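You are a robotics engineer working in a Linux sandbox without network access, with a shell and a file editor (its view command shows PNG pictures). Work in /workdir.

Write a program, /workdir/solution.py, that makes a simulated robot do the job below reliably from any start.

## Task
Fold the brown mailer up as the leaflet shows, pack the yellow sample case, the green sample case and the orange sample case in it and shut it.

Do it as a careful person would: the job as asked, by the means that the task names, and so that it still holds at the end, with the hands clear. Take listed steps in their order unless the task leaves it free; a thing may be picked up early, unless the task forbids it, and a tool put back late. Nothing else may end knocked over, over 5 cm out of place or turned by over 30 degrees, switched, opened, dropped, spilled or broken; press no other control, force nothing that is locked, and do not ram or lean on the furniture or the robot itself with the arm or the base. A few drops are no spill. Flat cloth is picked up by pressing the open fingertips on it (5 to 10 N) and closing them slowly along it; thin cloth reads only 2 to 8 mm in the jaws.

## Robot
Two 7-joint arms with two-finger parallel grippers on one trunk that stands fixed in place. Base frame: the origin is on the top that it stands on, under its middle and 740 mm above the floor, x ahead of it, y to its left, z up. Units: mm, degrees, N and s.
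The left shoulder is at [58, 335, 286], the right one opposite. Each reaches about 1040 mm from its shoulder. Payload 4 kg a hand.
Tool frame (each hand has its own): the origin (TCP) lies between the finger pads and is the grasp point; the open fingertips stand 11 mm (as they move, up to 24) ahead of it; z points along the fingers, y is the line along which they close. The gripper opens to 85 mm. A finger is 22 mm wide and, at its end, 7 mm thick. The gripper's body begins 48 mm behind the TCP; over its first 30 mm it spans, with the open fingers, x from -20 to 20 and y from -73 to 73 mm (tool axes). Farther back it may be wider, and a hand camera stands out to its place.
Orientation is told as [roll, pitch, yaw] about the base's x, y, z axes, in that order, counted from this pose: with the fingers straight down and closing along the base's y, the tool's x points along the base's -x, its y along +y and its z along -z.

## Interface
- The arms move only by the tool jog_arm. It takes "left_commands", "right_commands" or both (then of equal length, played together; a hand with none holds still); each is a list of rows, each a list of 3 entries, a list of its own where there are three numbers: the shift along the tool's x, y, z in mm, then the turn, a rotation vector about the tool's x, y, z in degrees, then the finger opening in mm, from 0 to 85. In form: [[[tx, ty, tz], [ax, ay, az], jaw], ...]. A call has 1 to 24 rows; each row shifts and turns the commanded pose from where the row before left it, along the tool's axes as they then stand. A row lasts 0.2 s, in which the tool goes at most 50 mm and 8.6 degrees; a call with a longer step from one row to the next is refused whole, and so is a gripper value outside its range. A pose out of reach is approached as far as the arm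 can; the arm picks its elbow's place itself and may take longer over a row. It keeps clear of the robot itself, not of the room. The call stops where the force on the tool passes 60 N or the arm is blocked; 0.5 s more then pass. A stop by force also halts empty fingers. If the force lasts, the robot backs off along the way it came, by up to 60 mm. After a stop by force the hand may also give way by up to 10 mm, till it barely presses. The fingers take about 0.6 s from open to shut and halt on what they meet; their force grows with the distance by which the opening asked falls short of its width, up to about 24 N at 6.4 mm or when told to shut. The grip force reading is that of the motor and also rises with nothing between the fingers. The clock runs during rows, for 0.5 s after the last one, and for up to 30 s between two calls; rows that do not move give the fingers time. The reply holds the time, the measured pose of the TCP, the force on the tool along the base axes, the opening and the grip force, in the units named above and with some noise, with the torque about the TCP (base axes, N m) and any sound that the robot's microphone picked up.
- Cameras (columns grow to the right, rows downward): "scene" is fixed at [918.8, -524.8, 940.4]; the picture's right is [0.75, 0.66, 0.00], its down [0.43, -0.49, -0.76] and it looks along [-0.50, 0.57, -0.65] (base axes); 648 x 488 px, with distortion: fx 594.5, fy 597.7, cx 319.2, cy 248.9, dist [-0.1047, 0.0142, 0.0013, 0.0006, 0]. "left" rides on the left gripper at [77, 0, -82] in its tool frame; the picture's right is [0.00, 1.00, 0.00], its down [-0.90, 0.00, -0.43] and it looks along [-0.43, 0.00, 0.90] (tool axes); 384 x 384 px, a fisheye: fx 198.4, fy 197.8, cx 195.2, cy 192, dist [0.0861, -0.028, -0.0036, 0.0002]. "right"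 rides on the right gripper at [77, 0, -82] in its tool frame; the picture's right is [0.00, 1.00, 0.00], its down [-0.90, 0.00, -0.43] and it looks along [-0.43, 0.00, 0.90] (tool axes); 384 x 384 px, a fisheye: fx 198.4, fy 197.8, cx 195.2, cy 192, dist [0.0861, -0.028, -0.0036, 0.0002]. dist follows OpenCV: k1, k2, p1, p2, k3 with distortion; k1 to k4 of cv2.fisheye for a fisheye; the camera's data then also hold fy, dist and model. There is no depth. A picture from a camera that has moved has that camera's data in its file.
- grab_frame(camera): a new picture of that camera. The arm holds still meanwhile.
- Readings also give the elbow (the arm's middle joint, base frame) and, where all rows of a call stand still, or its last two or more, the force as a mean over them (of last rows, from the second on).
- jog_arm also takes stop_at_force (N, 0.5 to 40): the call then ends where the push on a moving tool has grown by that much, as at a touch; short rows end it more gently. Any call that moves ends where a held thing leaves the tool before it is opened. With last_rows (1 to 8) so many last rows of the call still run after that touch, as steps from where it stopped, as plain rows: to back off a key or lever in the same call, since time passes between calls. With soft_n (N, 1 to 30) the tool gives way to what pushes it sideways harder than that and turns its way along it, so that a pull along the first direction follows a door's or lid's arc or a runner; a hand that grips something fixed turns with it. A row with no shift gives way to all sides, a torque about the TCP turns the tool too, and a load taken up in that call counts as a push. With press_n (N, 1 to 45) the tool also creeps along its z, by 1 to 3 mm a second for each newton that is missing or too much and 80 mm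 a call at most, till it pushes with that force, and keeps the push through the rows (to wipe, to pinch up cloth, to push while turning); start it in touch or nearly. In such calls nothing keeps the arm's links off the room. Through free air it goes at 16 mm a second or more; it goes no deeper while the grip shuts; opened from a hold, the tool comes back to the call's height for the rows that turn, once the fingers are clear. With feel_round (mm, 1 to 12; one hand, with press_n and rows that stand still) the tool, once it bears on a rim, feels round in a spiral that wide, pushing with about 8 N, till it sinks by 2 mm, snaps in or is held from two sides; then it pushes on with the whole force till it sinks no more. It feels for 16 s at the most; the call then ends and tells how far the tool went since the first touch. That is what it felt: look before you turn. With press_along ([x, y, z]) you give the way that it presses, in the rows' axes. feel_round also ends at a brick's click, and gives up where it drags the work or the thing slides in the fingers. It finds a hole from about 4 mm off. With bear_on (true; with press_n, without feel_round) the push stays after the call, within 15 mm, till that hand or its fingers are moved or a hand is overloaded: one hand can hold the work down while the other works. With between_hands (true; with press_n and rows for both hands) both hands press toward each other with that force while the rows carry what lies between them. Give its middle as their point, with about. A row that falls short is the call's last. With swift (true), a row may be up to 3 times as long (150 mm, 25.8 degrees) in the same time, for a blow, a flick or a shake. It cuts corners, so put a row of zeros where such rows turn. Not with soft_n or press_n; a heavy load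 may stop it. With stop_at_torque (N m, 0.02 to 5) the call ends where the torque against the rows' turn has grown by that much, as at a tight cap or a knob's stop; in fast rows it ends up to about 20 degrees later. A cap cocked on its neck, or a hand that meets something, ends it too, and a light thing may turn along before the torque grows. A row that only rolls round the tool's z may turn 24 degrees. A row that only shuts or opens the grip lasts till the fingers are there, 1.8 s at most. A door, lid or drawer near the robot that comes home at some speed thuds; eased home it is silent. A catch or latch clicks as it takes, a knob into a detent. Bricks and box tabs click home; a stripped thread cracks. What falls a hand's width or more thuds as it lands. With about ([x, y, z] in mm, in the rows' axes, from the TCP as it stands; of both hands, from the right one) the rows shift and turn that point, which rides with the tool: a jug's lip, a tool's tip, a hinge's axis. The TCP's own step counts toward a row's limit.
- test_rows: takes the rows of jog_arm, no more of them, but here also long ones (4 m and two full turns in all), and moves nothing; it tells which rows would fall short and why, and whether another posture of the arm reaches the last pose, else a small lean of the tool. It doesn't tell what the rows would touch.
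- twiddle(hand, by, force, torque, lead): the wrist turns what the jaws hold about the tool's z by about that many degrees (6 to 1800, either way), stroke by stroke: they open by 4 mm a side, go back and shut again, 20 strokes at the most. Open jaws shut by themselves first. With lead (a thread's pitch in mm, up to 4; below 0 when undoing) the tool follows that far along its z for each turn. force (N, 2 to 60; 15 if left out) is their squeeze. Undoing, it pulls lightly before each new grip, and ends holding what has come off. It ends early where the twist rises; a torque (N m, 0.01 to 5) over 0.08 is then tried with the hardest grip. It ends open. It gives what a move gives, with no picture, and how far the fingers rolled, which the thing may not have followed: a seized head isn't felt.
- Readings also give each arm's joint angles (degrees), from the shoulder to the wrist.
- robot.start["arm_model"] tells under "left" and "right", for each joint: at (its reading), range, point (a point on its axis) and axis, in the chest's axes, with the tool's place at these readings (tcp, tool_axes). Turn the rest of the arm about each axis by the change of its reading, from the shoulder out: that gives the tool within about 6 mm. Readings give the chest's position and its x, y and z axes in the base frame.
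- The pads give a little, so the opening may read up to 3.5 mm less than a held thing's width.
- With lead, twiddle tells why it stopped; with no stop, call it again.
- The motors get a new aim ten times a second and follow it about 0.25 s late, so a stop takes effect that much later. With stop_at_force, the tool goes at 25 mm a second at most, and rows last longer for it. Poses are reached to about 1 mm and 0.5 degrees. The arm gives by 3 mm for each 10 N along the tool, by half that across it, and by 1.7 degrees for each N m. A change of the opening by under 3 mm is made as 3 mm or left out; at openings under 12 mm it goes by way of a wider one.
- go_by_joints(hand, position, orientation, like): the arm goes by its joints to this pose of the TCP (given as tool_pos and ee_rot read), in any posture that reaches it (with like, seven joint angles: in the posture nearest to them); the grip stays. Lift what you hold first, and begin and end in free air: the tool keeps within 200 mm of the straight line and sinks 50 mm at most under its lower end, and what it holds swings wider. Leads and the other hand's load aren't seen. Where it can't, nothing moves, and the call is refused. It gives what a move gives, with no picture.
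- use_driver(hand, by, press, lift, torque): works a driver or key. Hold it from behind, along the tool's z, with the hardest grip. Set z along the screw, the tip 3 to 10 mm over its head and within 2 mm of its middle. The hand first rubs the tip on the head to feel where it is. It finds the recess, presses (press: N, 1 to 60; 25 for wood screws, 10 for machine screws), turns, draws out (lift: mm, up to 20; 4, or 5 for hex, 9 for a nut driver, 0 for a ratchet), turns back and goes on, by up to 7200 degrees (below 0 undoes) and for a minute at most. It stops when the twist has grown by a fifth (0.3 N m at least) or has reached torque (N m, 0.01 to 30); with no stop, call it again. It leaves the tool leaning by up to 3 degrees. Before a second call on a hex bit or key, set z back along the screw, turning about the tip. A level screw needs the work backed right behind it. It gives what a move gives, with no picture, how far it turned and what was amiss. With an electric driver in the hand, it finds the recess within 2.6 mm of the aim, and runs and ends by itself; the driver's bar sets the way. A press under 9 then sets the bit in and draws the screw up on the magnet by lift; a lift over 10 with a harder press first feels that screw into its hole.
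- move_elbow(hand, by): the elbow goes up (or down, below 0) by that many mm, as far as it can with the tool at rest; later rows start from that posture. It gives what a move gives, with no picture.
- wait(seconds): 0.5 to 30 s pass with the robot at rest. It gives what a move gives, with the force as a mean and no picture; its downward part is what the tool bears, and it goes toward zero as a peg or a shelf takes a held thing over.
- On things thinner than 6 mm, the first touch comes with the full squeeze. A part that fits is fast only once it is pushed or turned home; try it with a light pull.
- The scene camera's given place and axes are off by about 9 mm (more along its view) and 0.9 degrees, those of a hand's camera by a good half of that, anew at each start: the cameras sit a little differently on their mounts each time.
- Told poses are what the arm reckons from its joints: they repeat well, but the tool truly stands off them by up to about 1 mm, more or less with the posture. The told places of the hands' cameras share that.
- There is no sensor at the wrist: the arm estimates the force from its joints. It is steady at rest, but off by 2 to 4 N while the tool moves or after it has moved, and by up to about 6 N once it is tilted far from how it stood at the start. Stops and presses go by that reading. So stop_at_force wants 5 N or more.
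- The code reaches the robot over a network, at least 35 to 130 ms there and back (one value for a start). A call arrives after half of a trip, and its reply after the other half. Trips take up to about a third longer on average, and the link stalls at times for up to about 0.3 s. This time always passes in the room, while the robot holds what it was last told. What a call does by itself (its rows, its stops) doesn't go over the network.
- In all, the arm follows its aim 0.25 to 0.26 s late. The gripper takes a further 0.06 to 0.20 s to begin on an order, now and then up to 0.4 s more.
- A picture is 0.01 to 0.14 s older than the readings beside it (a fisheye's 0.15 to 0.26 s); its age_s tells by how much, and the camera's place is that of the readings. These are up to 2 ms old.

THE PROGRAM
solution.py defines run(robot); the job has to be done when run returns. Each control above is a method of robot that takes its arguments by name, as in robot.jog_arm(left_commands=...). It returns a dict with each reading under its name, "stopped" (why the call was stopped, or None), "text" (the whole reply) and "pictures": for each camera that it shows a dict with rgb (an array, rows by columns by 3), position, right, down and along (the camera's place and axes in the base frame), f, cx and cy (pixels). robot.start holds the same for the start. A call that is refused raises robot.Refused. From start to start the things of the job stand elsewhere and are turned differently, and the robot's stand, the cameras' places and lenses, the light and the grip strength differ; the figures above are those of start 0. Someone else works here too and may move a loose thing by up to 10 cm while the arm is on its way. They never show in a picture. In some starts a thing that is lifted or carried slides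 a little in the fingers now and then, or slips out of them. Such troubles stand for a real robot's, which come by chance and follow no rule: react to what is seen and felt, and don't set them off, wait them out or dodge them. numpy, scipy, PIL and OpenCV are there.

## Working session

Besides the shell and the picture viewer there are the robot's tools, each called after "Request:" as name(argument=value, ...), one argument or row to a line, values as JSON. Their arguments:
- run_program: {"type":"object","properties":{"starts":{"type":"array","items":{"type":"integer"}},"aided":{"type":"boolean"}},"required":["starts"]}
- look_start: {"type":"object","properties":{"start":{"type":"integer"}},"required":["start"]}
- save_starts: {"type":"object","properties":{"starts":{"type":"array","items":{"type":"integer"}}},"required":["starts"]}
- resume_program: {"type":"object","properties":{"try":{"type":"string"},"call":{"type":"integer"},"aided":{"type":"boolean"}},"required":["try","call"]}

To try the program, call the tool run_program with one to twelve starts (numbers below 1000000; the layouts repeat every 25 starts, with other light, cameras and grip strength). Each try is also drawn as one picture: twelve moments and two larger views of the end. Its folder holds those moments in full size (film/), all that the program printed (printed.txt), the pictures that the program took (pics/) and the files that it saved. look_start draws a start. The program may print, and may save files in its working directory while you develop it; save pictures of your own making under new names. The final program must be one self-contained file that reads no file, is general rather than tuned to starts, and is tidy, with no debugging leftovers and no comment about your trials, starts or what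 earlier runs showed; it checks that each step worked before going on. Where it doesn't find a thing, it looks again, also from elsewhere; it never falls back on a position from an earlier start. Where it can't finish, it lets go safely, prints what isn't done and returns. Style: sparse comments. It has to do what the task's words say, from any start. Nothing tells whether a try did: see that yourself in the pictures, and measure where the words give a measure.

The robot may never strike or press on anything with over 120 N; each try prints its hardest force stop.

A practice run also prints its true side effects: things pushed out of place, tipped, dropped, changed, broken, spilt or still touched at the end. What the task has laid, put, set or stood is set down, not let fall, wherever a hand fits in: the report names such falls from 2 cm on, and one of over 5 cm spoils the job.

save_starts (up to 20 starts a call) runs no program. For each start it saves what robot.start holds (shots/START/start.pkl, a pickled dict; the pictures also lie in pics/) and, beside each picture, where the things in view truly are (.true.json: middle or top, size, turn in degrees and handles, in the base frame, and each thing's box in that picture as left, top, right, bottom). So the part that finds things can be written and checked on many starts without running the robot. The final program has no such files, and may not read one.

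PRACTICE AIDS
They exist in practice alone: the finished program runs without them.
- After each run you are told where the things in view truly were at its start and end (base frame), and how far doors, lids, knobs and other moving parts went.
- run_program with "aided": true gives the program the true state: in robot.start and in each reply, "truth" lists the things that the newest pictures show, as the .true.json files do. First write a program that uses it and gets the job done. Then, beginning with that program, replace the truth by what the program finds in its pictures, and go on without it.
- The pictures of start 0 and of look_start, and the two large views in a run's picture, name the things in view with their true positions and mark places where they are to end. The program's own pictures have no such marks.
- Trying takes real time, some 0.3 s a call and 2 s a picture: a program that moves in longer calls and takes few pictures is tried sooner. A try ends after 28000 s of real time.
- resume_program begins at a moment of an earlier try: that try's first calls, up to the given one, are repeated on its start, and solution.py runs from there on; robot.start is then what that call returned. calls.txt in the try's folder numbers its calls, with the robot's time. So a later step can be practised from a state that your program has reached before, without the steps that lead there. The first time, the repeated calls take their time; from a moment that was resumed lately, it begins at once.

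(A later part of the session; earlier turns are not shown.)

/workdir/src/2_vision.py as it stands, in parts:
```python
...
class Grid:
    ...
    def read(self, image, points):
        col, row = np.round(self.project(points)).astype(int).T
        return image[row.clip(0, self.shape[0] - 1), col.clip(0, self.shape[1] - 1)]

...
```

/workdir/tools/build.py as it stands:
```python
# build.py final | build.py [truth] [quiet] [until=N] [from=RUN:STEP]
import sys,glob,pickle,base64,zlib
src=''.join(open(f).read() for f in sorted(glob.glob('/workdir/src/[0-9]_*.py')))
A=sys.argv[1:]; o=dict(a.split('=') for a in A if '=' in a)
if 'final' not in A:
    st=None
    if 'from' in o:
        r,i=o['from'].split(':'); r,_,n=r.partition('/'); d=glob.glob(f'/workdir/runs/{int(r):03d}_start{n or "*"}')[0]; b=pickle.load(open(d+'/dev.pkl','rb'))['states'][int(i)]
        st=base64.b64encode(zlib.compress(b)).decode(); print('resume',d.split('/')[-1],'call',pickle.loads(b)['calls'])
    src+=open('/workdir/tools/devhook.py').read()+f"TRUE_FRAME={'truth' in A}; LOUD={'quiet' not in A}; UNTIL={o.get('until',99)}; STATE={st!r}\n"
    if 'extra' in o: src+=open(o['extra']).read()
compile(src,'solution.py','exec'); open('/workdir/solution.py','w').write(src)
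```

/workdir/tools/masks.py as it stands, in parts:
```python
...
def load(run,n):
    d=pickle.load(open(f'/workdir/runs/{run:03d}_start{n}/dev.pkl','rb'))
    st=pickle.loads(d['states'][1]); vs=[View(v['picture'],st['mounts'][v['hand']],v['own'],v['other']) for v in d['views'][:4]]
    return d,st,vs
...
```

Request:
run_program(
  starts=[66,91,75,96],
  aided=true,
)

```text
start 66: the program ran to its end; ended at 407 s after 169 calls; force stops 0; side effects: mailer front is still touched; picture: runs/059_start66/film.png
truly, at the start (base frame, mm): brown mailer middle [212.0, 74.0, 2.0], turned 62.0 degrees; yellow sample case middle [255.0, -215.0, 9.0], turned -144.0 degrees; brown mailer inside top [208.0, 76.0, 3.0], turned 62.0 degrees; green sample case middle [106.0, -217.0, 9.0], turned 77.0 degrees; orange sample case middle [209.0, 365.0, 9.0], turned 146.0 degrees; brown mailer right inner wall middle [307.0, 249.0, 2.0], turned to 0.0 degrees (shut 90.0, open 0.0); brown mailer right wall top middle [291.0, 219.0, 2.0], turned to 0.0 degrees (shut 90.0, open 0.0); brown mailer right front ear middle [343.0, 138.0, 2.0], turned to -0.0 degrees (shut 90.0, open 0.0); brown mailer left front ear middle [229.0, -71.0, 2.0], turned to -0.0 degrees (shut 90.0, open 0.0); brown mailer right outer wall middle [274.0, 188.0, 2.0], turned to -0.0 degrees (shut 90.0, open 0.0); brown mailer front wall middle [287.0, 33.0, 2.0], turned to 0.0 degrees (shut 90.0, open 0.0); brown mailer right back ear middle [195.0, 218.0, 2.0], turned to 0.0 degrees (shut 90.0, open 0.0); brown mailer left outer wall middle [150.0, -41.0, 2.0], turned to -0.0 degrees (shut 90.0, open 0.0); brown mailer left wall top middle [133.0, -71.0, 2.0], turned to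 0.0 degrees (shut 90.0, open 0.0); red cord reel middle [260.0, -425.0, 15.0], turned 90.0 degrees; brown mailer left inner wall middle [117.0, -101.0, 2.0], turned to 0.0 degrees (shut 90.0, open 0.0)
truly, at the end (base frame, mm): brown mailer middle [331.0, 90.0, 2.0], turned 89.0 degrees; yellow sample case middle [255.0, -215.0, 9.0], turned -144.0 degrees; brown mailer inside top [327.0, 90.0, 3.0], turned 89.0 degrees; green sample case middle [106.0, -217.0, 9.0], turned 77.0 degrees; orange sample case middle [209.0, 365.0, 9.0], turned 146.0 degrees; brown mailer front wall middle [385.0, 89.0, 33.0], turned to 90.1 degrees (shut 90.0, open 0.0); brown mailer left wall top middle [330.0, -5.0, 66.0], turned to 81.4 degrees (shut 90.0, open 0.0); brown mailer left inner wall middle [330.0, -2.0, 35.0], turned to 97.8 degrees (shut 90.0, open 0.0); brown mailer left outer wall middle [330.0, -9.0, 34.0], turned to 89.6 degrees (shut 90.0, open 0.0); brown mailer back wall middle [277.0, 90.0, 33.0], turned to 89.8 degrees (shut 90.0, open 0.0); brown mailer lid middle [277.0, 91.0, 117.0], turned to 0.5 degrees (shut 90.0, open 0.0); brown mailer left lid wing middle [276.0, -20.0, 118.0], turned to 0.1 degrees (shut 90.0, open 0.0); brown mailer right inner wall middle [333.0, 181.0, 34.0], turned to 96.1 degrees (shut 90.0, open 0.0); brown mailer right wall top middle [333.0, 185.0, 65.0], turned to 83.2 degrees (shut 90.0, open 0.0); brown mailer right outer wall middle [333.0, 188.0, 33.0], turned to 89.6 degrees (shut 90.0, open 0.0); brown mailer right lid wing middle [279.0, 201.0, 117.0], turned to 0.1 degrees (shut 90.0, open 0.0)
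truly, parts that move: brown mailer right inner wall turns from 90 (shut) to 0 (open) degrees: 0 at the start, 0 to 110.8 on the way, 96.1 at the end; brown mailer right wall top turns from 90 (shut) to 0 (open) degrees: 0 at the start, 0 to 98.6 on the way, 83.2 at the end; brown mailer right front ear turns from 90 (shut) to 0 (open) degrees: -0 at the start, -17.8 to 153.6 on the way, 89.5 at the end; brown mailer left front ear turns from 90 (shut) to 0 (open) degrees: -0 at the start, -17.8 to 162 on the way, 89.5 at the end; brown mailer right outer wall turns from 90 (shut) to 0 (open) degrees: -0 at the start, -0 to 90.2 on the way, 89.6 at the end; brown mailer front wall turns from 90 (shut) to 0 (open) degrees: 0 at the start, -0.2 to 143 on the way, 90.1 at the end; brown mailer right back ear turns from 90 (shut) to 0 (open) degrees: 0 at the start, -64.8 to 166.3 on the way, 89.5 at the end; brown mailer left outer wall turns from 90 (shut) to 0 (open) degrees: -0 at the start, -0 to 90.4 on the way, 89.6 at the end

start 91: the program ran to its end; ended at 418 s after 169 calls; force stops 0; side effects: mailer front is still touched; picture: runs/059_start91/film.png
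truly, at the start (base frame, mm): brown mailer middle [212.0, 74.0, 2.0], turned 62.0 degrees; yellow sample case middle [255.0, -215.0, 9.0], turned -144.0 degrees; brown mailer inside top [208.0, 76.0, 3.0], turned 62.0 degrees; green sample case middle [106.0, -217.0, 9.0], turned 77.0 degrees; orange sample case middle [209.0, 365.0, 9.0], turned 146.0 degrees; brown mailer right inner wall middle [307.0, 249.0, 2.0], turned to 0.0 degrees (shut 90.0, open 0.0); brown mailer right wall top middle [291.0, 219.0, 2.0], turned to 0.0 degrees (shut 90.0, open 0.0); brown mailer right front ear middle [343.0, 138.0, 2.0], turned to -0.0 degrees (shut 90.0, open 0.0); brown mailer right outer wall middle [274.0, 188.0, 2.0], turned to -0.0 degrees (shut 90.0, open 0.0); brown mailer right back ear middle [195.0, 218.0, 2.0], turned to 0.0 degrees (shut 90.0, open 0.0); brown mailer front wall middle [287.0, 33.0, 2.0], turned to 0.0 degrees (shut 90.0, open 0.0); brown mailer left front ear middle [229.0, -71.0, 2.0], turned to -0.0 degrees (shut 90.0, open 0.0); brown mailer right lid wing middle [115.0, 251.0, 2.0], turned to 0.0 degrees (shut 90.0, open 0.0); red cord reel middle [260.0, -425.0, 15.0], turned 90.0 degrees; brown mailer back wall middle [137.0, 115.0, 2.0], turned to -0.0 degrees (shut 90.0, open 0.0)
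truly, at the end (base frame, mm): brown mailer middle [324.0, 87.0, 2.0], turned 90.0 degrees; yellow sample case middle [255.0, -215.0, 9.0], turned -144.0 degrees; brown mailer inside top [320.0, 87.0, 3.0], turned 90.0 degrees; orange sample case middle [209.0, 365.0, 9.0], turned 146.0 degrees; brown mailer front wall middle [378.0, 87.0, 33.0], turned to 90.0 degrees (shut 90.0, open 0.0); brown mailer left wall top middle [323.0, -8.0, 65.0], turned to 82.9 degrees (shut 90.0, open 0.0); brown mailer left inner wall middle [323.0, -4.0, 35.0], turned to 96.4 degrees (shut 90.0, open 0.0); brown mailer left outer wall middle [323.0, -11.0, 33.0], turned to 89.6 degrees (shut 90.0, open 0.0); brown mailer back wall middle [269.0, 88.0, 33.0], turned to 89.3 degrees (shut 90.0, open 0.0); brown mailer lid middle [269.0, 88.0, 117.0], turned to 0.4 degrees (shut 90.0, open 0.0); brown mailer left lid wing middle [268.0, -22.0, 117.0], turned to 0.2 degrees (shut 90.0, open 0.0); brown mailer right inner wall middle [324.0, 179.0, 34.0], turned to 92.5 degrees (shut 90.0, open 0.0); brown mailer right wall top middle [324.0, 183.0, 65.0], turned to 86.9 degrees (shut 90.0, open 0.0); brown mailer right outer wall middle [324.0, 186.0, 33.0], turned to 89.6 degrees (shut 90.0, open 0.0); brown mailer right lid wing middle [269.0, 198.0, 117.0], turned to 0.1 degrees (shut 90.0, open 0.0); brown mailer right back ear middle [294.0, 183.0, 32.0], turned to 89.5 degrees (shut 90.0, open 0.0)
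truly, parts that move: brown mailer right inner wall turns from 90 (shut) to 0 (open) degrees: 0 at the start, 0 to 109.5 on the way, 92.5 at the end; brown mailer right wall top turns from 90 (shut) to 0 (open) degrees: 0 at the start, 0 to 98.2 on the way, 86.9 at the end; brown mailer right front ear turns from 90 (shut) to 0 (open) degrees: -0 at the start, -16.9 to 156.5 on the way, 89.5 at the end; brown mailer right outer wall turns from 90 (shut) to 0 (open) degrees: -0 at the start, -0 to 90 on the way, 89.6 at the end; brown mailer right back ear turns from 90 (shut) to 0 (open) degrees: 0 at the start, -62.3 to 163.6 on the way, 89.5 at the end; brown mailer front wall turns from 90 (shut) to 0 (open) degrees: 0 at the start, 0 to 142.6 on the way, 90 at the end; brown mailer left front ear turns from 90 (shut) to 0 (open) degrees: -0 at the start, -16.9 to 158.7 on the way, 89.5 at the end; brown mailer right lid wing turns from 90 (shut) to 0 (open) degrees: 0 at the start, 0 to 0.1 on the way, 0.1 at the end

start 75: the program ran to its end; ended at 451 s after 183 calls; force stops 0; side effects: mailer front is still touched; picture: runs/059_start75/film.png
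truly, at the start (base frame, mm): brown mailer middle [194.0, 156.0, 2.0], turned 113.0 degrees; yellow sample case middle [159.0, -75.0, 9.0], turned 76.0 degrees; brown mailer inside top [191.0, 154.0, 3.0], turned 113.0 degrees; green sample case middle [65.0, -137.0, 9.0], turned -60.0 degrees; orange sample case middle [317.0, 378.0, 9.0], turned -11.0 degrees; brown mailer left front ear middle [318.0, 79.0, 2.0], turned to -0.0 degrees (shut 90.0, open 0.0); brown mailer left inner wall middle [271.0, -28.0, 2.0], turned to -0.0 degrees (shut 90.0, open 0.0); brown mailer left wall top middle [258.0, 4.0, 2.0], turned to -0.0 degrees (shut 90.0, open 0.0); brown mailer left outer wall middle [245.0, 36.0, 2.0], turned to 0.0 degrees (shut 90.0, open 0.0); brown mailer front wall middle [273.0, 189.0, 2.0], turned to 0.0 degrees (shut 90.0, open 0.0); brown mailer left back ear middle [163.0, 14.0, 2.0], turned to 0.0 degrees (shut 90.0, open 0.0); brown mailer back wall middle [115.0, 123.0, 2.0], turned to 0.0 degrees (shut 90.0, open 0.0); brown mailer left lid wing middle [81.0, -11.0, 2.0], turned to 0.0 degrees (shut 90.0, open 0.0); brown mailer right front ear middle [226.0, 298.0, 2.0], turned to -0.0 degrees (shut 90.0, open 0.0); red cord reel middle [260.0, -325.0, 15.0], turned 90.0 degrees
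truly, at the end (base frame, mm): brown mailer middle [326.0, 92.0, 2.0], turned 92.0 degrees; yellow sample case middle [170.0, -120.0, 9.0], turned 105.0 degrees; brown mailer inside top [322.0, 92.0, 3.0], turned 92.0 degrees; green sample case middle [65.0, -137.0, 9.0], turned -60.0 degrees; orange sample case middle [340.0, 390.0, 9.0], turned -12.0 degrees; brown mailer front wall middle [380.0, 93.0, 33.0], turned to 90.0 degrees (shut 90.0, open 0.0); brown mailer left wall top middle [328.0, -3.0, 65.0], turned to 80.6 degrees (shut 90.0, open 0.0); brown mailer left inner wall middle [328.0, 0.0, 35.0], turned to 98.7 degrees (shut 90.0, open 0.0); brown mailer left outer wall middle [329.0, -7.0, 34.0], turned to 89.6 degrees (shut 90.0, open 0.0); brown mailer back wall middle [272.0, 90.0, 33.0], turned to 89.3 degrees (shut 90.0, open 0.0); brown mailer lid middle [271.0, 90.0, 117.0], turned to 0.3 degrees (shut 90.0, open 0.0); brown mailer left lid wing middle [274.0, -20.0, 118.0], turned to 0.1 degrees (shut 90.0, open 0.0); brown mailer right inner wall middle [323.0, 183.0, 34.0], turned to 94.1 degrees (shut 90.0, open 0.0); brown mailer right wall top middle [323.0, 187.0, 65.0], turned to 85.2 degrees (shut 90.0, open 0.0); brown mailer right outer wall middle [323.0, 190.0, 33.0], turned to 89.6 degrees (shut 90.0, open 0.0); brown mailer right lid wing middle [268.0, 200.0, 117.0], turned to 0.1 degrees (shut 90.0, open 0.0)
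truly, parts that move: brown mailer left front ear turns from 90 (shut) to 0 (open) degrees: -0 at the start, -12.4 to 158.2 on the way, 89.5 at the end; brown mailer left inner wall turns from 90 (shut) to 0 (open) degrees: -0 at the start, -0 to 109.6 on the way, 98.7 at the end; brown mailer left wall top turns from 90 (shut) to 0 (open) degrees: -0 at the start, -0.4 to 98.6 on the way, 80.6 at the end; brown mailer left outer wall turns from 90 (shut) to 0 (open) degrees: 0 at the start, 0 to 90.4 on the way, 89.6 at the end; brown mailer front wall turns from 90 (shut) to 0 (open) degrees: 0 at the start, 0 to 140.9 on the way, 90 at the end; brown mailer left back ear turns from 90 (shut) to 0 (open) degrees: 0 at the start, -60.8 to 156.8 on the way, 89.5 at the end; brown mailer back wall turns from 90 (shut) to 0 (open) degrees: 0 at the start, 0 to 157.5 on the way, 89.3 at the end; brown mailer left lid wing turns from 90 (shut) to 0 (open) degrees: 0 at the start, 0 to 1.5 on the way, 0.1 at the end

start 96: the program ran to its end; ended at 31 s after 11 calls; force stops 0; side effects: none; picture: runs/059_start96/film.png
truly, at the start (base frame, mm): brown mailer middle [124.0, 181.0, 2.0], turned -131.0 degrees; yellow sample case middle [218.0, 453.0, 9.0], turned -129.0 degrees; brown mailer inside top [127.0, 178.0, 3.0], turned -131.0 degrees; green sample case middle [404.0, 270.0, 9.0], turned -157.0 degrees; orange sample case middle [40.0, -111.0, 9.0], turned -82.0 degrees; leaflet middle [329.0, -143.0, 133.0], turned -136.0 degrees; brown mailer tuck flap middle [311.0, 16.0, 2.0], turned to -0.0 degrees (shut 90.0, open 0.0); brown mailer left lid wing middle [324.0, 152.0, 2.0], turned to 0.0 degrees (shut 90.0, open 0.0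); blue cord reel middle [421.0, 534.0, 15.0], turned -135.0 degrees; brown mailer lid middle [251.0, 69.0, 2.0], turned to 0.0 degrees (shut 90.0, open 0.0); red cord reel middle [329.0, 484.0, 15.0], turned -135.0 degrees; rod knob middle [410.0, 410.0, 11.0], turned 45.0 degrees; yellow cord reel middle [502.0, 445.0, 15.0], turned -135.0 degrees; brown mailer left back ear middle [265.0, 215.0, 2.0], turned to 0.0 degrees (shut 90.0, open 0.0); brown mailer back wall middle [188.0, 124.0, 2.0], turned to 0.0 degrees (shut 90.0, open 0.0); brown mailer right lid wing middle [179.0, -14.0, 2.0], turned to 0.0 degrees (shut 90.0, open 0.0)
truly, at the end (base frame, mm): brown mailer middle [124.0, 181.0, 2.0], turned -131.0 degrees; yellow sample case middle [218.0, 453.0, 9.0], turned -129.0 degrees; brown mailer inside top [127.0, 178.0, 3.0], turned -131.0 degrees; green sample case middle [404.0, 270.0, 9.0], turned -157.0 degrees; orange sample case middle [40.0, -111.0, 9.0], turned -82.0 degrees; leaflet middle [329.0, -143.0, 133.0], turned -136.0 degrees; brown mailer left outer wall middle [210.0, 278.0, 2.0], turned to -0.0 degrees (shut 90.0, open 0.0); brown mailer left wall top middle [233.0, 305.0, 2.0], turned to -0.0 degrees (shut 90.0, open 0.0); brown mailer left front ear middle [139.0, 326.0, 2.0], turned to -0.0 degrees (shut 90.0, open 0.0); brown mailer left inner wall middle [255.0, 330.0, 2.0], turned to -0.0 degrees (shut 90.0, open 0.0); brown mailer right lid wing middle [179.0, -14.0, 2.0], turned to 0.0 degrees (shut 90.0, open 0.0); brown mailer left back ear middle [265.0, 215.0, 2.0], turned to 0.0 degrees (shut 90.0, open 0.0); brown mailer front wall middle [60.0, 237.0, 2.0], turned to 0.0 degrees (shut 90.0, open 0.0); brown mailer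 back wall middle [188.0, 124.0, 2.0], turned to 0.0 degrees (shut 90.0, open 0.0); brown mailer right back ear middle [109.0, 36.0, 2.0], turned to 0.0 degrees (shut 90.0, open 0.0); brown mailer tuck flap middle [311.0, 16.0, 2.0], turned to -0.0 degrees (shut 90.0, open 0.0)
truly, parts that move: brown mailer tuck flap turns from 90 (shut) to 0 (open) degrees: -0 at the start, -0 to -0 on the way, -0 at the end; brown mailer left lid wing turns from 90 (shut) to 0 (open) degrees: 0 at the start, 0 to 0 on the way, 0 at the end; brown mailer lid turns from 90 (shut) to 0 (open) degrees: 0 at the start, 0 to 0 on the way, 0 at the end; brown mailer left back ear turns from 90 (shut) to 0 (open) degrees: 0 at the start, 0 to 0 on the way, 0 at the end; brown mailer back wall turns from 90 (shut) to 0 (open) degrees: 0 at the start, 0 to 0 on the way, 0 at the end; brown mailer right lid wing turns from 90 (shut) to 0 (open) degrees: 0 at the start, 0 to 0 on the way, 0 at the end; brown mailer left inner wall turns from 90 (shut) to 0 (open) degrees: -0 at the start, -0 to -0 on the way, -0 at the end; brown mailer left wall top turns from 90 (shut) to 0 (open) degrees: -0 at the start, -0 to -0 on the way, -0 at the end
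  ! look the table over call 9: Failed("the blank's front does not face a table edge that the arms can work at")
GAVE UP 0 look the table over the blank's front does not face a table edge that the arms can work at
```

```bash
cd /workdir && for d in runs/059_*; do echo "$(basename $d): $(grep -A30 '== 5 fold' $d/log.txt | grep 'fit' | grep ' L=' | head -1 | grep -o 'B=.*') | $(grep -A40 '== 7 fold' $d/log.txt | grep -B3 '== 8' | grep fit | grep -o 'B=[0-9/]*') | $(grep -A8 '== 8 sq' $d/log.txt | grep -E '^[0-9]+ [0-9]+s' | head -3 | grep -o ' B=[0-9]*' | tr -d '\n') $(grep -A12 '== 8 sq' $d/log.txt | grep fit | head -1| sed 's/.*err//') | $(grep -A8 '== 9 lock' $d/log.txt | grep -oE ' (B|t-)=[0-9]*' | tr -d '\n')"; done
```

```text
059_start66: B=93/92 L=1/2 | B=75/72 |  B=72 B=92 B=92  1.5 -1.4 -0.5 t0 F=89/90 B=93/92 L=-1/0 |  B=90 B=90 B=90 t-=8 B=90 t-=6 B=90 t-=99 B=90 t-=71 t-=76 t-=76
059_start75: B=93/92 L=1/2 | B=73/70 |  B=70 B=91 B=91  -0.2 0.1 -0.2 t0 F=89/90 B=93/91 L=-2/0 |  B=90 B=90 B=90 t-=8 B=89 t-=6 B=89 t-=99 B=89 t-=70 t-=76 t-=76
059_start91: B=93/92 L=0/2 | B=74/71 |  B=71 B=91 B=91  0.5 -1.5 0.1 t0 F=89/89 B=93/91 L=-1/0 |  B=89 B=89 t-=9 B=88 t-=16 B=88 t-=16 B=88 t-=98 B=88 t-=70 t-=76 t-=76
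059_start96:  |  |   | 
```

```bash
cd /workdir && sed -i 's/90\.3/90/g' src/4_job.py && python3 - <<'E'
exec(open('/workdir/tools/off.py').read())
st=pickle.load(open('/workdir/shots/21/start.pkl','rb'))
a=st['pictures']['scene']['rgb'][45:255,135:360]; b=np.rot90(st['pictures']['right']['rgb'][20:330,0:200],2)
a=cv2.resize(a,None,fx=4,fy=4,interpolation=cv2.INTER_CUBIC); b=cv2.resize(np.ascontiguousarray(b),(542,840),interpolation=cv2.INTER_CUBIC)
Image.fromarray(np.hstack([a,b])).save('/workdir/view/a.png')
E
```

```text
(no output)
```

View /workdir/view/a.png

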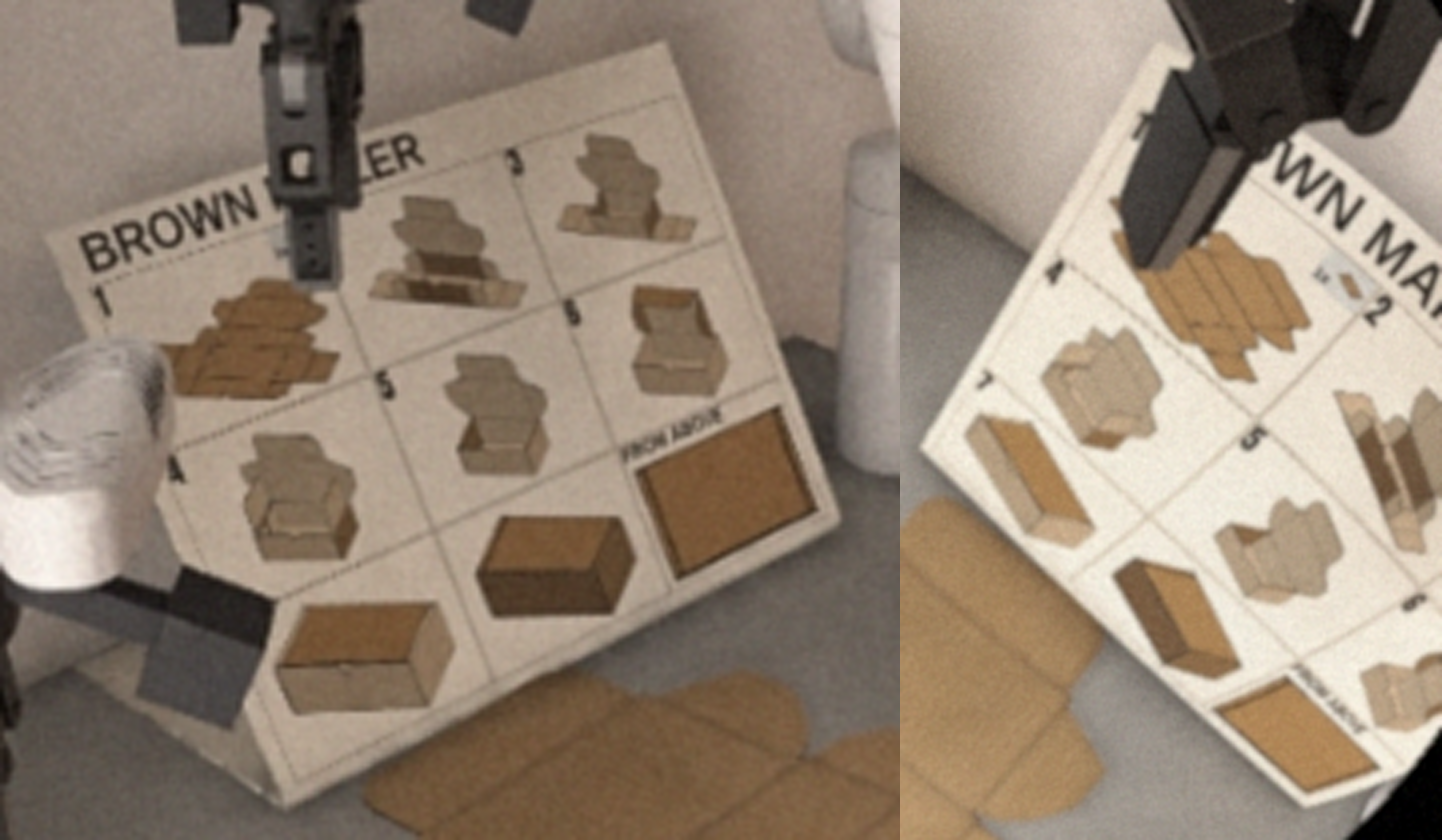

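```bash
cd /workdir && cp -r src src_bak059 && python3 tools/dry.py | grep ROW; python3 tools/build.py final && python3 - <<'E'
import ast,re,collections
s=open('/workdir/solution.py').read(); t=ast.parse(s)
words=collections.Counter(re.findall(r'[A-Za-z_]\w*',s))
print('once:',[n.name for n in ast.walk(t) if isinstance(n,(ast.FunctionDef,ast.ClassDef)) and words[n.name]<2 and not n.name.startswith('__')])
print('once vars:',sorted({n.id for n in ast.walk(t) if isinstance(n,ast.Name) and isinstance(n.ctx,ast.Store) and words[n.id]<2}))
print('lines',s.count('\n'),'longest',max(map(len,s.split('\n'))), 'prints',s.count('print('),'open',len(re.findall(r'\bopen\(',s)),'truth' in s)
print([l.strip() for l in s.split('\n') if '#' in l and '-----' not in l])
E
```

```text
once: []
once vars: []
lines 1353 longest 130 prints 8 open 0 False
['# The robot now counts its rows from where it stands.', '# This mix of the two channels is zero on the background, however bright that is.', '# The case may have slid along the fingers.', "# The wall brushes past the lid's wing here, which takes a slow hand."]
```

Request:
run_program(
  starts=[100,101,102,103,104,105,106,107,108,109,110,111],
)

```text
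start 100: the program ran to its end; ended at 806 s after 374 calls; force stops 0; side effects: none; picture: runs/060_start100/film.png
truly, at the start (base frame, mm): brown mailer middle [194.0, 156.0, 2.0], turned 113.0 degrees; yellow sample case middle [159.0, -75.0, 9.0], turned 76.0 degrees; brown mailer inside top [191.0, 154.0, 3.0], turned 113.0 degrees; green sample case middle [65.0, -137.0, 9.0], turned -60.0 degrees; orange sample case middle [317.0, 378.0, 9.0], turned -11.0 degrees; brown mailer left front ear middle [318.0, 79.0, 2.0], turned to -0.0 degrees (shut 90.0, open 0.0); brown mailer left wall top middle [258.0, 4.0, 2.0], turned to -0.0 degrees (shut 90.0, open 0.0); brown mailer left outer wall middle [245.0, 36.0, 2.0], turned to 0.0 degrees (shut 90.0, open 0.0); brown mailer left inner wall middle [271.0, -28.0, 2.0], turned to -0.0 degrees (shut 90.0, open 0.0); brown mailer front wall middle [273.0, 189.0, 2.0], turned to 0.0 degrees (shut 90.0, open 0.0); brown mailer left back ear middle [163.0, 14.0, 2.0], turned to 0.0 degrees (shut 90.0, open 0.0); brown mailer back wall middle [115.0, 123.0, 2.0], turned to 0.0 degrees (shut 90.0, open 0.0); brown mailer right front ear middle [226.0, 298.0, 2.0], turned to -0.0 degrees (shut 90.0, open 0.0); brown mailer left lid wing middle [81.0, -11.0, 2.0], turned to 0.0 degrees (shut 90.0, open 0.0); brown mailer right outer wall middle [144.0, 276.0, 2.0], turned to -0.0 degrees (shut 90.0, open 0.0); brown mailer lid middle [38.0, 90.0, 2.0], turned to 0.0 degrees (shut 90.0, open 0.0)
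truly, at the end (base frame, mm): brown mailer left wall top middle [331.0, -8.0, 65.0], turned to 82.2 degrees (shut 90.0, open 0.0); brown mailer right wall top middle [326.0, 182.0, 65.0], turned to 81.4 degrees (shut 90.0, open 0.0); brown mailer left lid wing middle [330.0, 2.0, 40.0], turned to 93.7 degrees (shut 90.0, open 0.0); brown mailer left outer wall middle [331.0, -11.0, 33.0], turned to 89.6 degrees (shut 90.0, open 0.0); brown mailer left inner wall middle [331.0, -4.0, 34.0], turned to 97.1 degrees (shut 90.0, open 0.0); brown mailer right lid wing middle [326.0, 173.0, 40.0], turned to 93.1 degrees (shut 90.0, open 0.0); brown mailer right outer wall middle [326.0, 185.0, 33.0], turned to 89.6 degrees (shut 90.0, open 0.0); brown mailer right inner wall middle [327.0, 178.0, 35.0], turned to 97.8 degrees (shut 90.0, open 0.0); brown mailer lid middle [329.0, 87.0, 63.0], turned to 90.2 degrees (shut 90.0, open 0.0); brown mailer back wall middle [275.0, 86.0, 33.0], turned to 91.2 degrees (shut 90.0, open 0.0); red cord reel middle [260.0, -325.0, 15.0], turned 90.0 degrees; brown mailer tuck flap middle [380.0, 88.0, 34.0], turned to 89.5 degrees (shut 90.0, open 0.0); brown mailer front wall middle [383.0, 88.0, 33.0], turned to 89.2 degrees (shut 90.0, open 0.0); rod knob middle [150.0, -330.0, 11.0], turned -90.0 degrees; blue cord reel middle [230.0, -425.0, 15.0], turned 90.0 degrees; yellow cord reel middle [110.0, -420.0, 15.0], turned 90.0 degrees
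truly, parts that move: brown mailer left front ear turns from 90 (shut) to 0 (open) degrees: -0 at the start, -14.1 to 156.9 on the way, 89.5 at the end; brown mailer left wall top turns from 90 (shut) to 0 (open) degrees: -0 at the start, -0.4 to 98.3 on the way, 82.2 at the end; brown mailer left outer wall turns from 90 (shut) to 0 (open) degrees: 0 at the start, 0 to 90.4 on the way, 89.6 at the end; brown mailer left inner wall turns from 90 (shut) to 0 (open) degrees: -0 at the start, -0 to 110.5 on the way, 97.1 at the end; brown mailer front wall turns from 90 (shut) to 0 (open) degrees: 0 at the start, 0 to 141.7 on the way, 89.2 at the end; brown mailer left back ear turns from 90 (shut) to 0 (open) degrees: 0 at the start, -61.6 to 152.2 on the way, 89.5 at the end; brown mailer back wall turns from 90 (shut) to 0 (open) degrees: 0 at the start, 0 to 157.7 on the way, 91.2 at the end; brown mailer right front ear turns from 90 (shut) to 0 (open) degrees: -0 at the start, -14.1 to 157.9 on the way, 89.5 at the end
The mailer is folded, packed and shut.

start 101: the program ran to its end; ended at 764 s after 332 calls; force stops 0; side effects: none; picture: runs/060_start101/film.png
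truly, at the start (base frame, mm): brown mailer middle [213.0, 90.0, 2.0], turned 123.0 degrees; yellow sample case middle [228.0, -212.0, 9.0], turned -42.0 degrees; brown mailer inside top [210.0, 88.0, 3.0], turned 123.0 degrees; green sample case middle [39.0, -207.0, 9.0], turned -167.0 degrees; orange sample case middle [286.0, 411.0, 9.0], turned 166.0 degrees; brown mailer left front ear middle [348.0, 36.0, 2.0], turned to -0.0 degrees (shut 90.0, open 0.0); brown mailer left inner wall middle [321.0, -77.0, 2.0], turned to 0.0 degrees (shut 90.0, open 0.0); brown mailer left wall top middle [302.0, -48.0, 2.0], turned to 0.0 degrees (shut 90.0, open 0.0); brown mailer left outer wall middle [284.0, -19.0, 2.0], turned to -0.0 degrees (shut 90.0, open 0.0); brown mailer left back ear middle [207.0, -55.0, 2.0], turned to 0.0 degrees (shut 90.0, open 0.0); brown mailer front wall middle [285.0, 136.0, 2.0], turned to 0.0 degrees (shut 90.0, open 0.0); brown mailer right front ear middle [220.0, 236.0, 2.0], turned to -0.0 degrees (shut 90.0, open 0.0); brown mailer right outer wall middle [143.0, 200.0, 2.0], turned to -0.0 degrees (shut 90.0, open 0.0); red cord reel middle [260.0, -325.0, 15.0], turned 90.0 degrees; brown mailer back wall middle [141.0, 44.0, 2.0], turned to -0.0 degrees (shut 90.0, open 0.0); brown mailer left lid wing middle [130.0, -94.0, 2.0], turned to 0.0 degrees (shut 90.0, open 0.0)
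truly, at the end (base frame, mm): brown mailer left wall top middle [330.0, -6.0, 65.0], turned to 85.0 degrees (shut 90.0, open 0.0); brown mailer right wall top middle [327.0, 184.0, 65.0], turned to 86.3 degrees (shut 90.0, open 0.0); brown mailer left lid wing middle [329.0, 3.0, 40.0], turned to 92.5 degrees (shut 90.0, open 0.0); brown mailer left outer wall middle [330.0, -10.0, 33.0], turned to 89.6 degrees (shut 90.0, open 0.0); brown mailer right lid wing middle [327.0, 175.0, 40.0], turned to 92.6 degrees (shut 90.0, open 0.0); brown mailer right outer wall middle [327.0, 187.0, 33.0], turned to 89.6 degrees (shut 90.0, open 0.0); brown mailer left inner wall middle [330.0, -2.0, 34.0], turned to 94.3 degrees (shut 90.0, open 0.0); brown mailer right inner wall middle [328.0, 180.0, 34.0], turned to 93.0 degrees (shut 90.0, open 0.0); brown mailer lid middle [329.0, 89.0, 63.0], turned to 90.2 degrees (shut 90.0, open 0.0); brown mailer back wall middle [275.0, 88.0, 33.0], turned to 91.2 degrees (shut 90.0, open 0.0); red cord reel middle [260.0, -325.0, 15.0], turned 90.0 degrees; brown mailer tuck flap middle [380.0, 90.0, 34.0], turned to 89.4 degrees (shut 90.0, open 0.0); brown mailer front wall middle [383.0, 90.0, 33.0], turned to 89.2 degrees (shut 90.0, open 0.0); rod knob middle [150.0, -330.0, 11.0], turned -90.0 degrees; blue cord reel middle [230.0, -425.0, 15.0], turned 90.0 degrees; yellow cord reel middle [110.0, -420.0, 15.0], turned 90.0 degrees
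truly, parts that move: brown mailer left front ear turns from 90 (shut) to 0 (open) degrees: -0 at the start, -14.4 to 160 on the way, 89.5 at the end; brown mailer left inner wall turns from 90 (shut) to 0 (open) degrees: 0 at the start, 0 to 109 on the way, 94.3 at the end; brown mailer left wall top turns from 90 (shut) to 0 (open) degrees: 0 at the start, -0.4 to 98.7 on the way, 85 at the end; brown mailer left outer wall turns from 90 (shut) to 0 (open) degrees: -0 at the start, -0 to 90.4 on the way, 89.6 at the end; brown mailer left back ear turns from 90 (shut) to 0 (open) degrees: 0 at the start, -62.6 to 154.7 on the way, 89.5 at the end; brown mailer front wall turns from 90 (shut) to 0 (open) degrees: 0 at the start, 0 to 141.9 on the way, 89.2 at the end; brown mailer right front ear turns from 90 (shut) to 0 (open) degrees: -0 at the start, -14.4 to 157.8 on the way, 89.5 at the end; brown mailer right outer wall turns from 90 (shut) to 0 (open) degrees: -0 at the start, -0 to 90.3 on the way, 89.6 at the end
The mailer is folded, packed and shut.

start 102: the program ran to its end; ended at 535 s after 226 calls; force stops 0; side effects: none; picture: runs/060_start102/film.png
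truly, at the start (base frame, mm): brown mailer middle [249.0, 72.0, 2.0], turned 76.0 degrees; yellow sample case middle [156.0, -222.0, 9.0], turned -132.0 degrees; brown mailer inside top [245.0, 73.0, 3.0], turned 76.0 degrees; green sample case middle [56.0, -155.0, 9.0], turned -75.0 degrees; orange sample case middle [220.0, 407.0, 9.0], turned 52.0 degrees; brown mailer left front ear middle [301.0, -64.0, 2.0], turned to -0.0 degrees (shut 90.0, open 0.0); brown mailer front wall middle [332.0, 50.0, 2.0], turned to 0.0 degrees (shut 90.0, open 0.0); brown mailer left outer wall middle [217.0, -54.0, 2.0], turned to -0.0 degrees (shut 90.0, open 0.0); brown mailer right inner wall middle [299.0, 264.0, 2.0], turned to 0.0 degrees (shut 90.0, open 0.0); brown mailer right front ear middle [360.0, 166.0, 2.0], turned to -0.0 degrees (shut 90.0, open 0.0); brown mailer left wall top middle [208.0, -88.0, 2.0], turned to 0.0 degrees (shut 90.0, open 0.0); brown mailer right wall top middle [290.0, 231.0, 2.0], turned to 0.0 degrees (shut 90.0, open 0.0); brown mailer left inner wall middle [199.0, -121.0, 2.0], turned to 0.0 degrees (shut 90.0, open 0.0); brown mailer right outer wall middle [281.0, 198.0, 2.0], turned to -0.0 degrees (shut 90.0, open 0.0); red cord reel middle [260.0, -325.0, 15.0], turned 90.0 degrees; brown mailer left back ear middle [138.0, -22.0, 2.0], turned to 0.0 degrees (shut 90.0, open 0.0)
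truly, at the end (base frame, mm): brown mailer middle [331.0, 93.0, 2.0], turned 91.0 degrees; yellow sample case middle [156.0, -222.0, 9.0], turned -132.0 degrees; brown mailer inside top [327.0, 93.0, 3.0], turned 91.0 degrees; green sample case middle [56.0, -155.0, 9.0], turned -75.0 degrees; orange sample case middle [220.0, 407.0, 9.0], turned 52.0 degrees; brown mailer tuck flap middle [244.0, 92.0, 195.0], turned to -0.0 degrees (shut 90.0, open 0.0); brown mailer left lid wing middle [259.0, -18.0, 116.0], turned to 0.1 degrees (shut 90.0, open 0.0); brown mailer right lid wing middle [256.0, 202.0, 116.0], turned to 0.1 degrees (shut 90.0, open 0.0); brown mailer lid middle [257.0, 92.0, 115.0], turned to 0.2 degrees (shut 90.0, open 0.0); brown mailer right front ear middle [363.0, 189.0, 34.0], turned to 88.8 degrees (shut 90.0, open 0.0); brown mailer front wall middle [388.0, 93.0, 33.0], turned to 83.2 degrees (shut 90.0, open 0.0); brown mailer right back ear middle [294.0, 186.0, 35.0], turned to 93.5 degrees (shut 90.0, open 0.0); brown mailer left back ear middle [296.0, -1.0, 35.0], turned to 93.5 degrees (shut 90.0, open 0.0); brown mailer left wall top middle [332.0, -65.0, 16.0], turned to 117.2 degrees (shut 90.0, open 0.0); brown mailer back wall middle [271.0, 92.0, 33.0], turned to 80.4 degrees (shut 90.0, open 0.0); brown mailer left front ear middle [366.0, 3.0, 34.0], turned to 100.8 degrees (shut 90.0, open 0.0)
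truly, parts that move: brown mailer left front ear turns from 90 (shut) to 0 (open) degrees: -0 at the start, -15.7 to 160.4 on the way, 100.8 at the end; brown mailer front wall turns from 90 (shut) to 0 (open) degrees: 0 at the start, 0 to 142.2 on the way, 83.2 at the end; brown mailer left outer wall turns from 90 (shut) to 0 (open) degrees: -0 at the start, -0 to 89.3 on the way, 10.8 at the end; brown mailer right inner wall turns from 90 (shut) to 0 (open) degrees: 0 at the start, 0 to 0.3 on the way, 0.3 at the end; brown mailer right front ear turns from 90 (shut) to 0 (open) degrees: -0 at the start, -15.7 to 154.2 on the way, 88.8 at the end; brown mailer left wall top turns from 90 (shut) to 0 (open) degrees: 0 at the start, -0.4 to 144.4 on the way, 117.2 at the end; brown mailer right wall top turns from 90 (shut) to 0 (open) degrees: 0 at the start, 0 to 1.2 on the way, 0.8 at the end; brown mailer left inner wall turns from 90 (shut) to 0 (open) degrees: 0 at the start, -3.5 to 78.8 on the way, 63.6 at the end
Could not lock the right side wall: it did not come out right. Not done: lock the right side wall; lock the left side wall; pack the yellow case; pack the green case; pack the orange case; close the cases up; fold the right wing; fold the left wing; bend the flap; tuck the flap in; press the lid shut

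start 103: the program ran to its end; ended at 725 s after 322 calls; force stops 0; side effects: none; picture: runs/060_start103/film.png
truly, at the start (base frame, mm): brown mailer middle [274.0, -7.0, 2.0], turned 74.0 degrees; yellow sample case middle [246.0, -316.0, 9.0], turned -110.0 degrees; brown mailer inside top [270.0, -6.0, 3.0], turned 74.0 degrees; green sample case middle [94.0, -225.0, 9.0], turned -66.0 degrees; orange sample case middle [174.0, 334.0, 9.0], turned 27.0 degrees; brown mailer right front ear middle [387.0, 85.0, 2.0], turned to -0.0 degrees (shut 90.0, open 0.0); brown mailer right inner wall middle [328.0, 185.0, 2.0], turned to 0.0 degrees (shut 90.0, open 0.0); brown mailer right wall top middle [319.0, 152.0, 2.0], turned to 0.0 degrees (shut 90.0, open 0.0); brown mailer right outer wall middle [309.0, 118.0, 2.0], turned to -0.0 degrees (shut 90.0, open 0.0); brown mailer front wall middle [356.0, -30.0, 2.0], turned to 0.0 degrees (shut 90.0, open 0.0); brown mailer left front ear middle [322.0, -144.0, 2.0], turned to -0.0 degrees (shut 90.0, open 0.0); brown mailer right back ear middle [225.0, 130.0, 2.0], turned to 0.0 degrees (shut 90.0, open 0.0); brown mailer left wall top middle [229.0, -165.0, 2.0], turned to 0.0 degrees (shut 90.0, open 0.0); brown mailer left inner wall middle [220.0, -198.0, 2.0], turned to 0.0 degrees (shut 90.0, open 0.0); red cord reel middle [260.0, -425.0, 15.0], turned 90.0 degrees; brown mailer left outer wall middle [238.0, -132.0, 2.0], turned to -0.0 degrees (shut 90.0, open 0.0)
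truly, at the end (base frame, mm): brown mailer left wall top middle [332.0, -10.0, 65.0], turned to 84.1 degrees (shut 90.0, open 0.0); brown mailer right wall top middle [327.0, 180.0, 65.0], turned to 86.4 degrees (shut 90.0, open 0.0); brown mailer left outer wall middle [332.0, -13.0, 33.0], turned to 89.6 degrees (shut 90.0, open 0.0); brown mailer left lid wing middle [331.0, -1.0, 40.0], turned to 91.5 degrees (shut 90.0, open 0.0); brown mailer right outer wall middle [327.0, 184.0, 33.0], turned to 89.6 degrees (shut 90.0, open 0.0); brown mailer right lid wing middle [326.0, 171.0, 40.0], turned to 93.2 degrees (shut 90.0, open 0.0); brown mailer left inner wall middle [332.0, -6.0, 34.0], turned to 95.3 degrees (shut 90.0, open 0.0); brown mailer right inner wall middle [327.0, 176.0, 34.0], turned to 92.9 degrees (shut 90.0, open 0.0); brown mailer lid middle [329.0, 85.0, 63.0], turned to 90.7 degrees (shut 90.0, open 0.0); brown mailer back wall middle [276.0, 84.0, 33.0], turned to 91.2 degrees (shut 90.0, open 0.0); brown mailer front wall middle [384.0, 87.0, 33.0], turned to 89.2 degrees (shut 90.0, open 0.0); red cord reel middle [260.0, -425.0, 15.0], turned 90.0 degrees; rod knob middle [150.0, -430.0, 11.0], turned -90.0 degrees
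truly, parts that move: brown mailer right front ear turns from 90 (shut) to 0 (open) degrees: -0 at the start, -14 to 155.5 on the way, 89.5 at the end; brown mailer right inner wall turns from 90 (shut) to 0 (open) degrees: 0 at the start, 0 to 107.6 on the way, 92.9 at the end; brown mailer right wall top turns from 90 (shut) to 0 (open) degrees: 0 at the start, 0 to 98.6 on the way, 86.4 at the end; brown mailer right outer wall turns from 90 (shut) to 0 (open) degrees: -0 at the start, -0 to 90.2 on the way, 89.6 at the end; brown mailer front wall turns from 90 (shut) to 0 (open) degrees: 0 at the start, 0 to 141.7 on the way, 89.2 at the end; brown mailer left front ear turns from 90 (shut) to 0 (open) degrees: -0 at the start, -14 to 158.4 on the way, 89.5 at the end; brown mailer right back ear turns from 90 (shut) to 0 (open) degrees: 0 at the start, -61.4 to 164.9 on the way, 89.5 at the end; brown mailer left wall top turns from 90 (shut) to 0 (open) degrees: 0 at the start, -0.4 to 98.4 on the way, 84.1 at the end
The mailer is folded, packed and shut.

start 104: the program ran to its end; ended at 812 s after 356 calls; force stops 0; side effects: none; picture: runs/060_start104/film.png
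truly, at the start (base frame, mm): brown mailer middle [245.0, 148.0, 2.0], turned 62.0 degrees; yellow sample case middle [248.0, -192.0, 9.0], turned -116.0 degrees; brown mailer inside top [241.0, 150.0, 3.0], turned 62.0 degrees; green sample case middle [138.0, -145.0, 9.0], turned 48.0 degrees; orange sample case middle [218.0, 409.0, 9.0], turned -126.0 degrees; brown mailer left front ear middle [263.0, 4.0, 2.0], turned to -0.0 degrees (shut 90.0, open 0.0); brown mailer front wall middle [320.0, 108.0, 2.0], turned to 0.0 degrees (shut 90.0, open 0.0); brown mailer left outer wall middle [184.0, 33.0, 2.0], turned to -0.0 degrees (shut 90.0, open 0.0); brown mailer left wall top middle [168.0, 2.0, 2.0], turned to 0.0 degrees (shut 90.0, open 0.0); brown mailer right front ear middle [374.0, 214.0, 2.0], turned to -0.0 degrees (shut 90.0, open 0.0); brown mailer left inner wall middle [152.0, -28.0, 2.0], turned to 0.0 degrees (shut 90.0, open 0.0); brown mailer left back ear middle [115.0, 82.0, 2.0], turned to 0.0 degrees (shut 90.0, open 0.0); brown mailer right outer wall middle [305.0, 263.0, 2.0], turned to -0.0 degrees (shut 90.0, open 0.0); brown mailer back wall middle [169.0, 188.0, 2.0], turned to -0.0 degrees (shut 90.0, open 0.0); brown mailer right inner wall middle [338.0, 324.0, 2.0], turned to 0.0 degrees (shut 90.0, open 0.0); brown mailer right wall top middle [322.0, 294.0, 2.0], turned to 0.0 degrees (shut 90.0, open 0.0)
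truly, at the end (base frame, mm): brown mailer left wall top middle [335.0, -5.0, 65.0], turned to 81.9 degrees (shut 90.0, open 0.0); brown mailer right wall top middle [346.0, 185.0, 65.0], turned to 85.6 degrees (shut 90.0, open 0.0); brown mailer left lid wing middle [335.0, 4.0, 40.0], turned to 90.9 degrees (shut 90.0, open 0.0); brown mailer left outer wall middle [335.0, -8.0, 33.0], turned to 89.6 degrees (shut 90.0, open 0.0); brown mailer right outer wall middle [346.0, 188.0, 33.0], turned to 89.6 degrees (shut 90.0, open 0.0); brown mailer right lid wing middle [345.0, 176.0, 40.0], turned to 92.7 degrees (shut 90.0, open 0.0); brown mailer left inner wall middle [335.0, -1.0, 35.0], turned to 97.4 degrees (shut 90.0, open 0.0); brown mailer right inner wall middle [346.0, 181.0, 34.0], turned to 93.8 degrees (shut 90.0, open 0.0); brown mailer lid middle [340.0, 90.0, 63.0], turned to 90.7 degrees (shut 90.0, open 0.0); brown mailer back wall middle [287.0, 93.0, 33.0], turned to 91.2 degrees (shut 90.0, open 0.0); red cord reel middle [260.0, -325.0, 15.0], turned 90.0 degrees; brown mailer tuck flap middle [392.0, 87.0, 33.0], turned to 88.9 degrees (shut 90.0, open 0.0); brown mailer front wall middle [395.0, 87.0, 33.0], turned to 89.2 degrees (shut 90.0, open 0.0); rod knob middle [150.0, -330.0, 11.0], turned -90.0 degrees; blue cord reel middle [230.0, -425.0, 15.0], turned 90.0 degrees; yellow cord reel middle [110.0, -420.0, 15.0], turned 90.0 degrees
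truly, parts that move: brown mailer left front ear turns from 90 (shut) to 0 (open) degrees: -0 at the start, -14.5 to 161.8 on the way, 89.5 at the end; brown mailer front wall turns from 90 (shut) to 0 (open) degrees: 0 at the start, 0 to 141.9 on the way, 89.2 at the end; brown mailer left outer wall turns from 90 (shut) to 0 (open) degrees: -0 at the start, -0 to 90.4 on the way, 89.6 at the end; brown mailer left wall top turns from 90 (shut) to 0 (open) degrees: 0 at the start, -0.4 to 94.2 on the way, 81.9 at the end; brown mailer right front ear turns from 90 (shut) to 0 (open) degrees: -0 at the start, -14.5 to 156.5 on the way, 89.5 at the end; brown mailer left inner wall turns from 90 (shut) to 0 (open) degrees: 0 at the start, 0 to 109.7 on the way, 97.4 at the end; brown mailer left back ear turns from 90 (shut) to 0 (open) degrees: 0 at the start, -63.4 to 151.7 on the way, 89.5 at the end; brown mailer right outer wall turns from 90 (shut) to 0 (open) degrees: -0 at the start, -0 to 90.4 on the way, 89.6 at the end
The mailer is folded, packed and shut.

start 105: the program ran to its end; ended at 770 s after 338 calls; force stops 0; side effects: none; picture: runs/060_start105/film.png
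truly, at the start (base frame, mm): brown mailer middle [271.0, 22.0, 2.0], turned 77.0 degrees; yellow sample case middle [300.0, -273.0, 9.0], turned -11.0 degrees; brown mailer inside top [267.0, 23.0, 3.0], turned 77.0 degrees; green sample case middle [68.0, -224.0, 9.0], turned 120.0 degrees; orange sample case middle [155.0, 286.0, 9.0], turned 87.0 degrees; brown mailer right front ear middle [380.0, 117.0, 2.0], turned to -0.0 degrees (shut 90.0, open 0.0); brown mailer right wall top middle [309.0, 182.0, 2.0], turned to 0.0 degrees (shut 90.0, open 0.0); brown mailer right inner wall middle [317.0, 215.0, 2.0], turned to 0.0 degrees (shut 90.0, open 0.0); brown mailer right outer wall middle [301.0, 148.0, 2.0], turned to -0.0 degrees (shut 90.0, open 0.0); brown mailer front wall middle [354.0, 2.0, 2.0], turned to 0.0 degrees (shut 90.0, open 0.0); brown mailer right back ear middle [217.0, 157.0, 2.0], turned to 0.0 degrees (shut 90.0, open 0.0); brown mailer back wall middle [188.0, 42.0, 2.0], turned to -0.0 degrees (shut 90.0, open 0.0); brown mailer left front ear middle [325.0, -113.0, 2.0], turned to -0.0 degrees (shut 90.0, open 0.0); brown mailer right lid wing middle [132.0, 168.0, 2.0], turned to 0.0 degrees (shut 90.0, open 0.0); red cord reel middle [260.0, -425.0, 15.0], turned 90.0 degrees; brown mailer left outer wall middle [241.0, -105.0, 2.0], turned to -0.0 degrees (shut 90.0, open 0.0)
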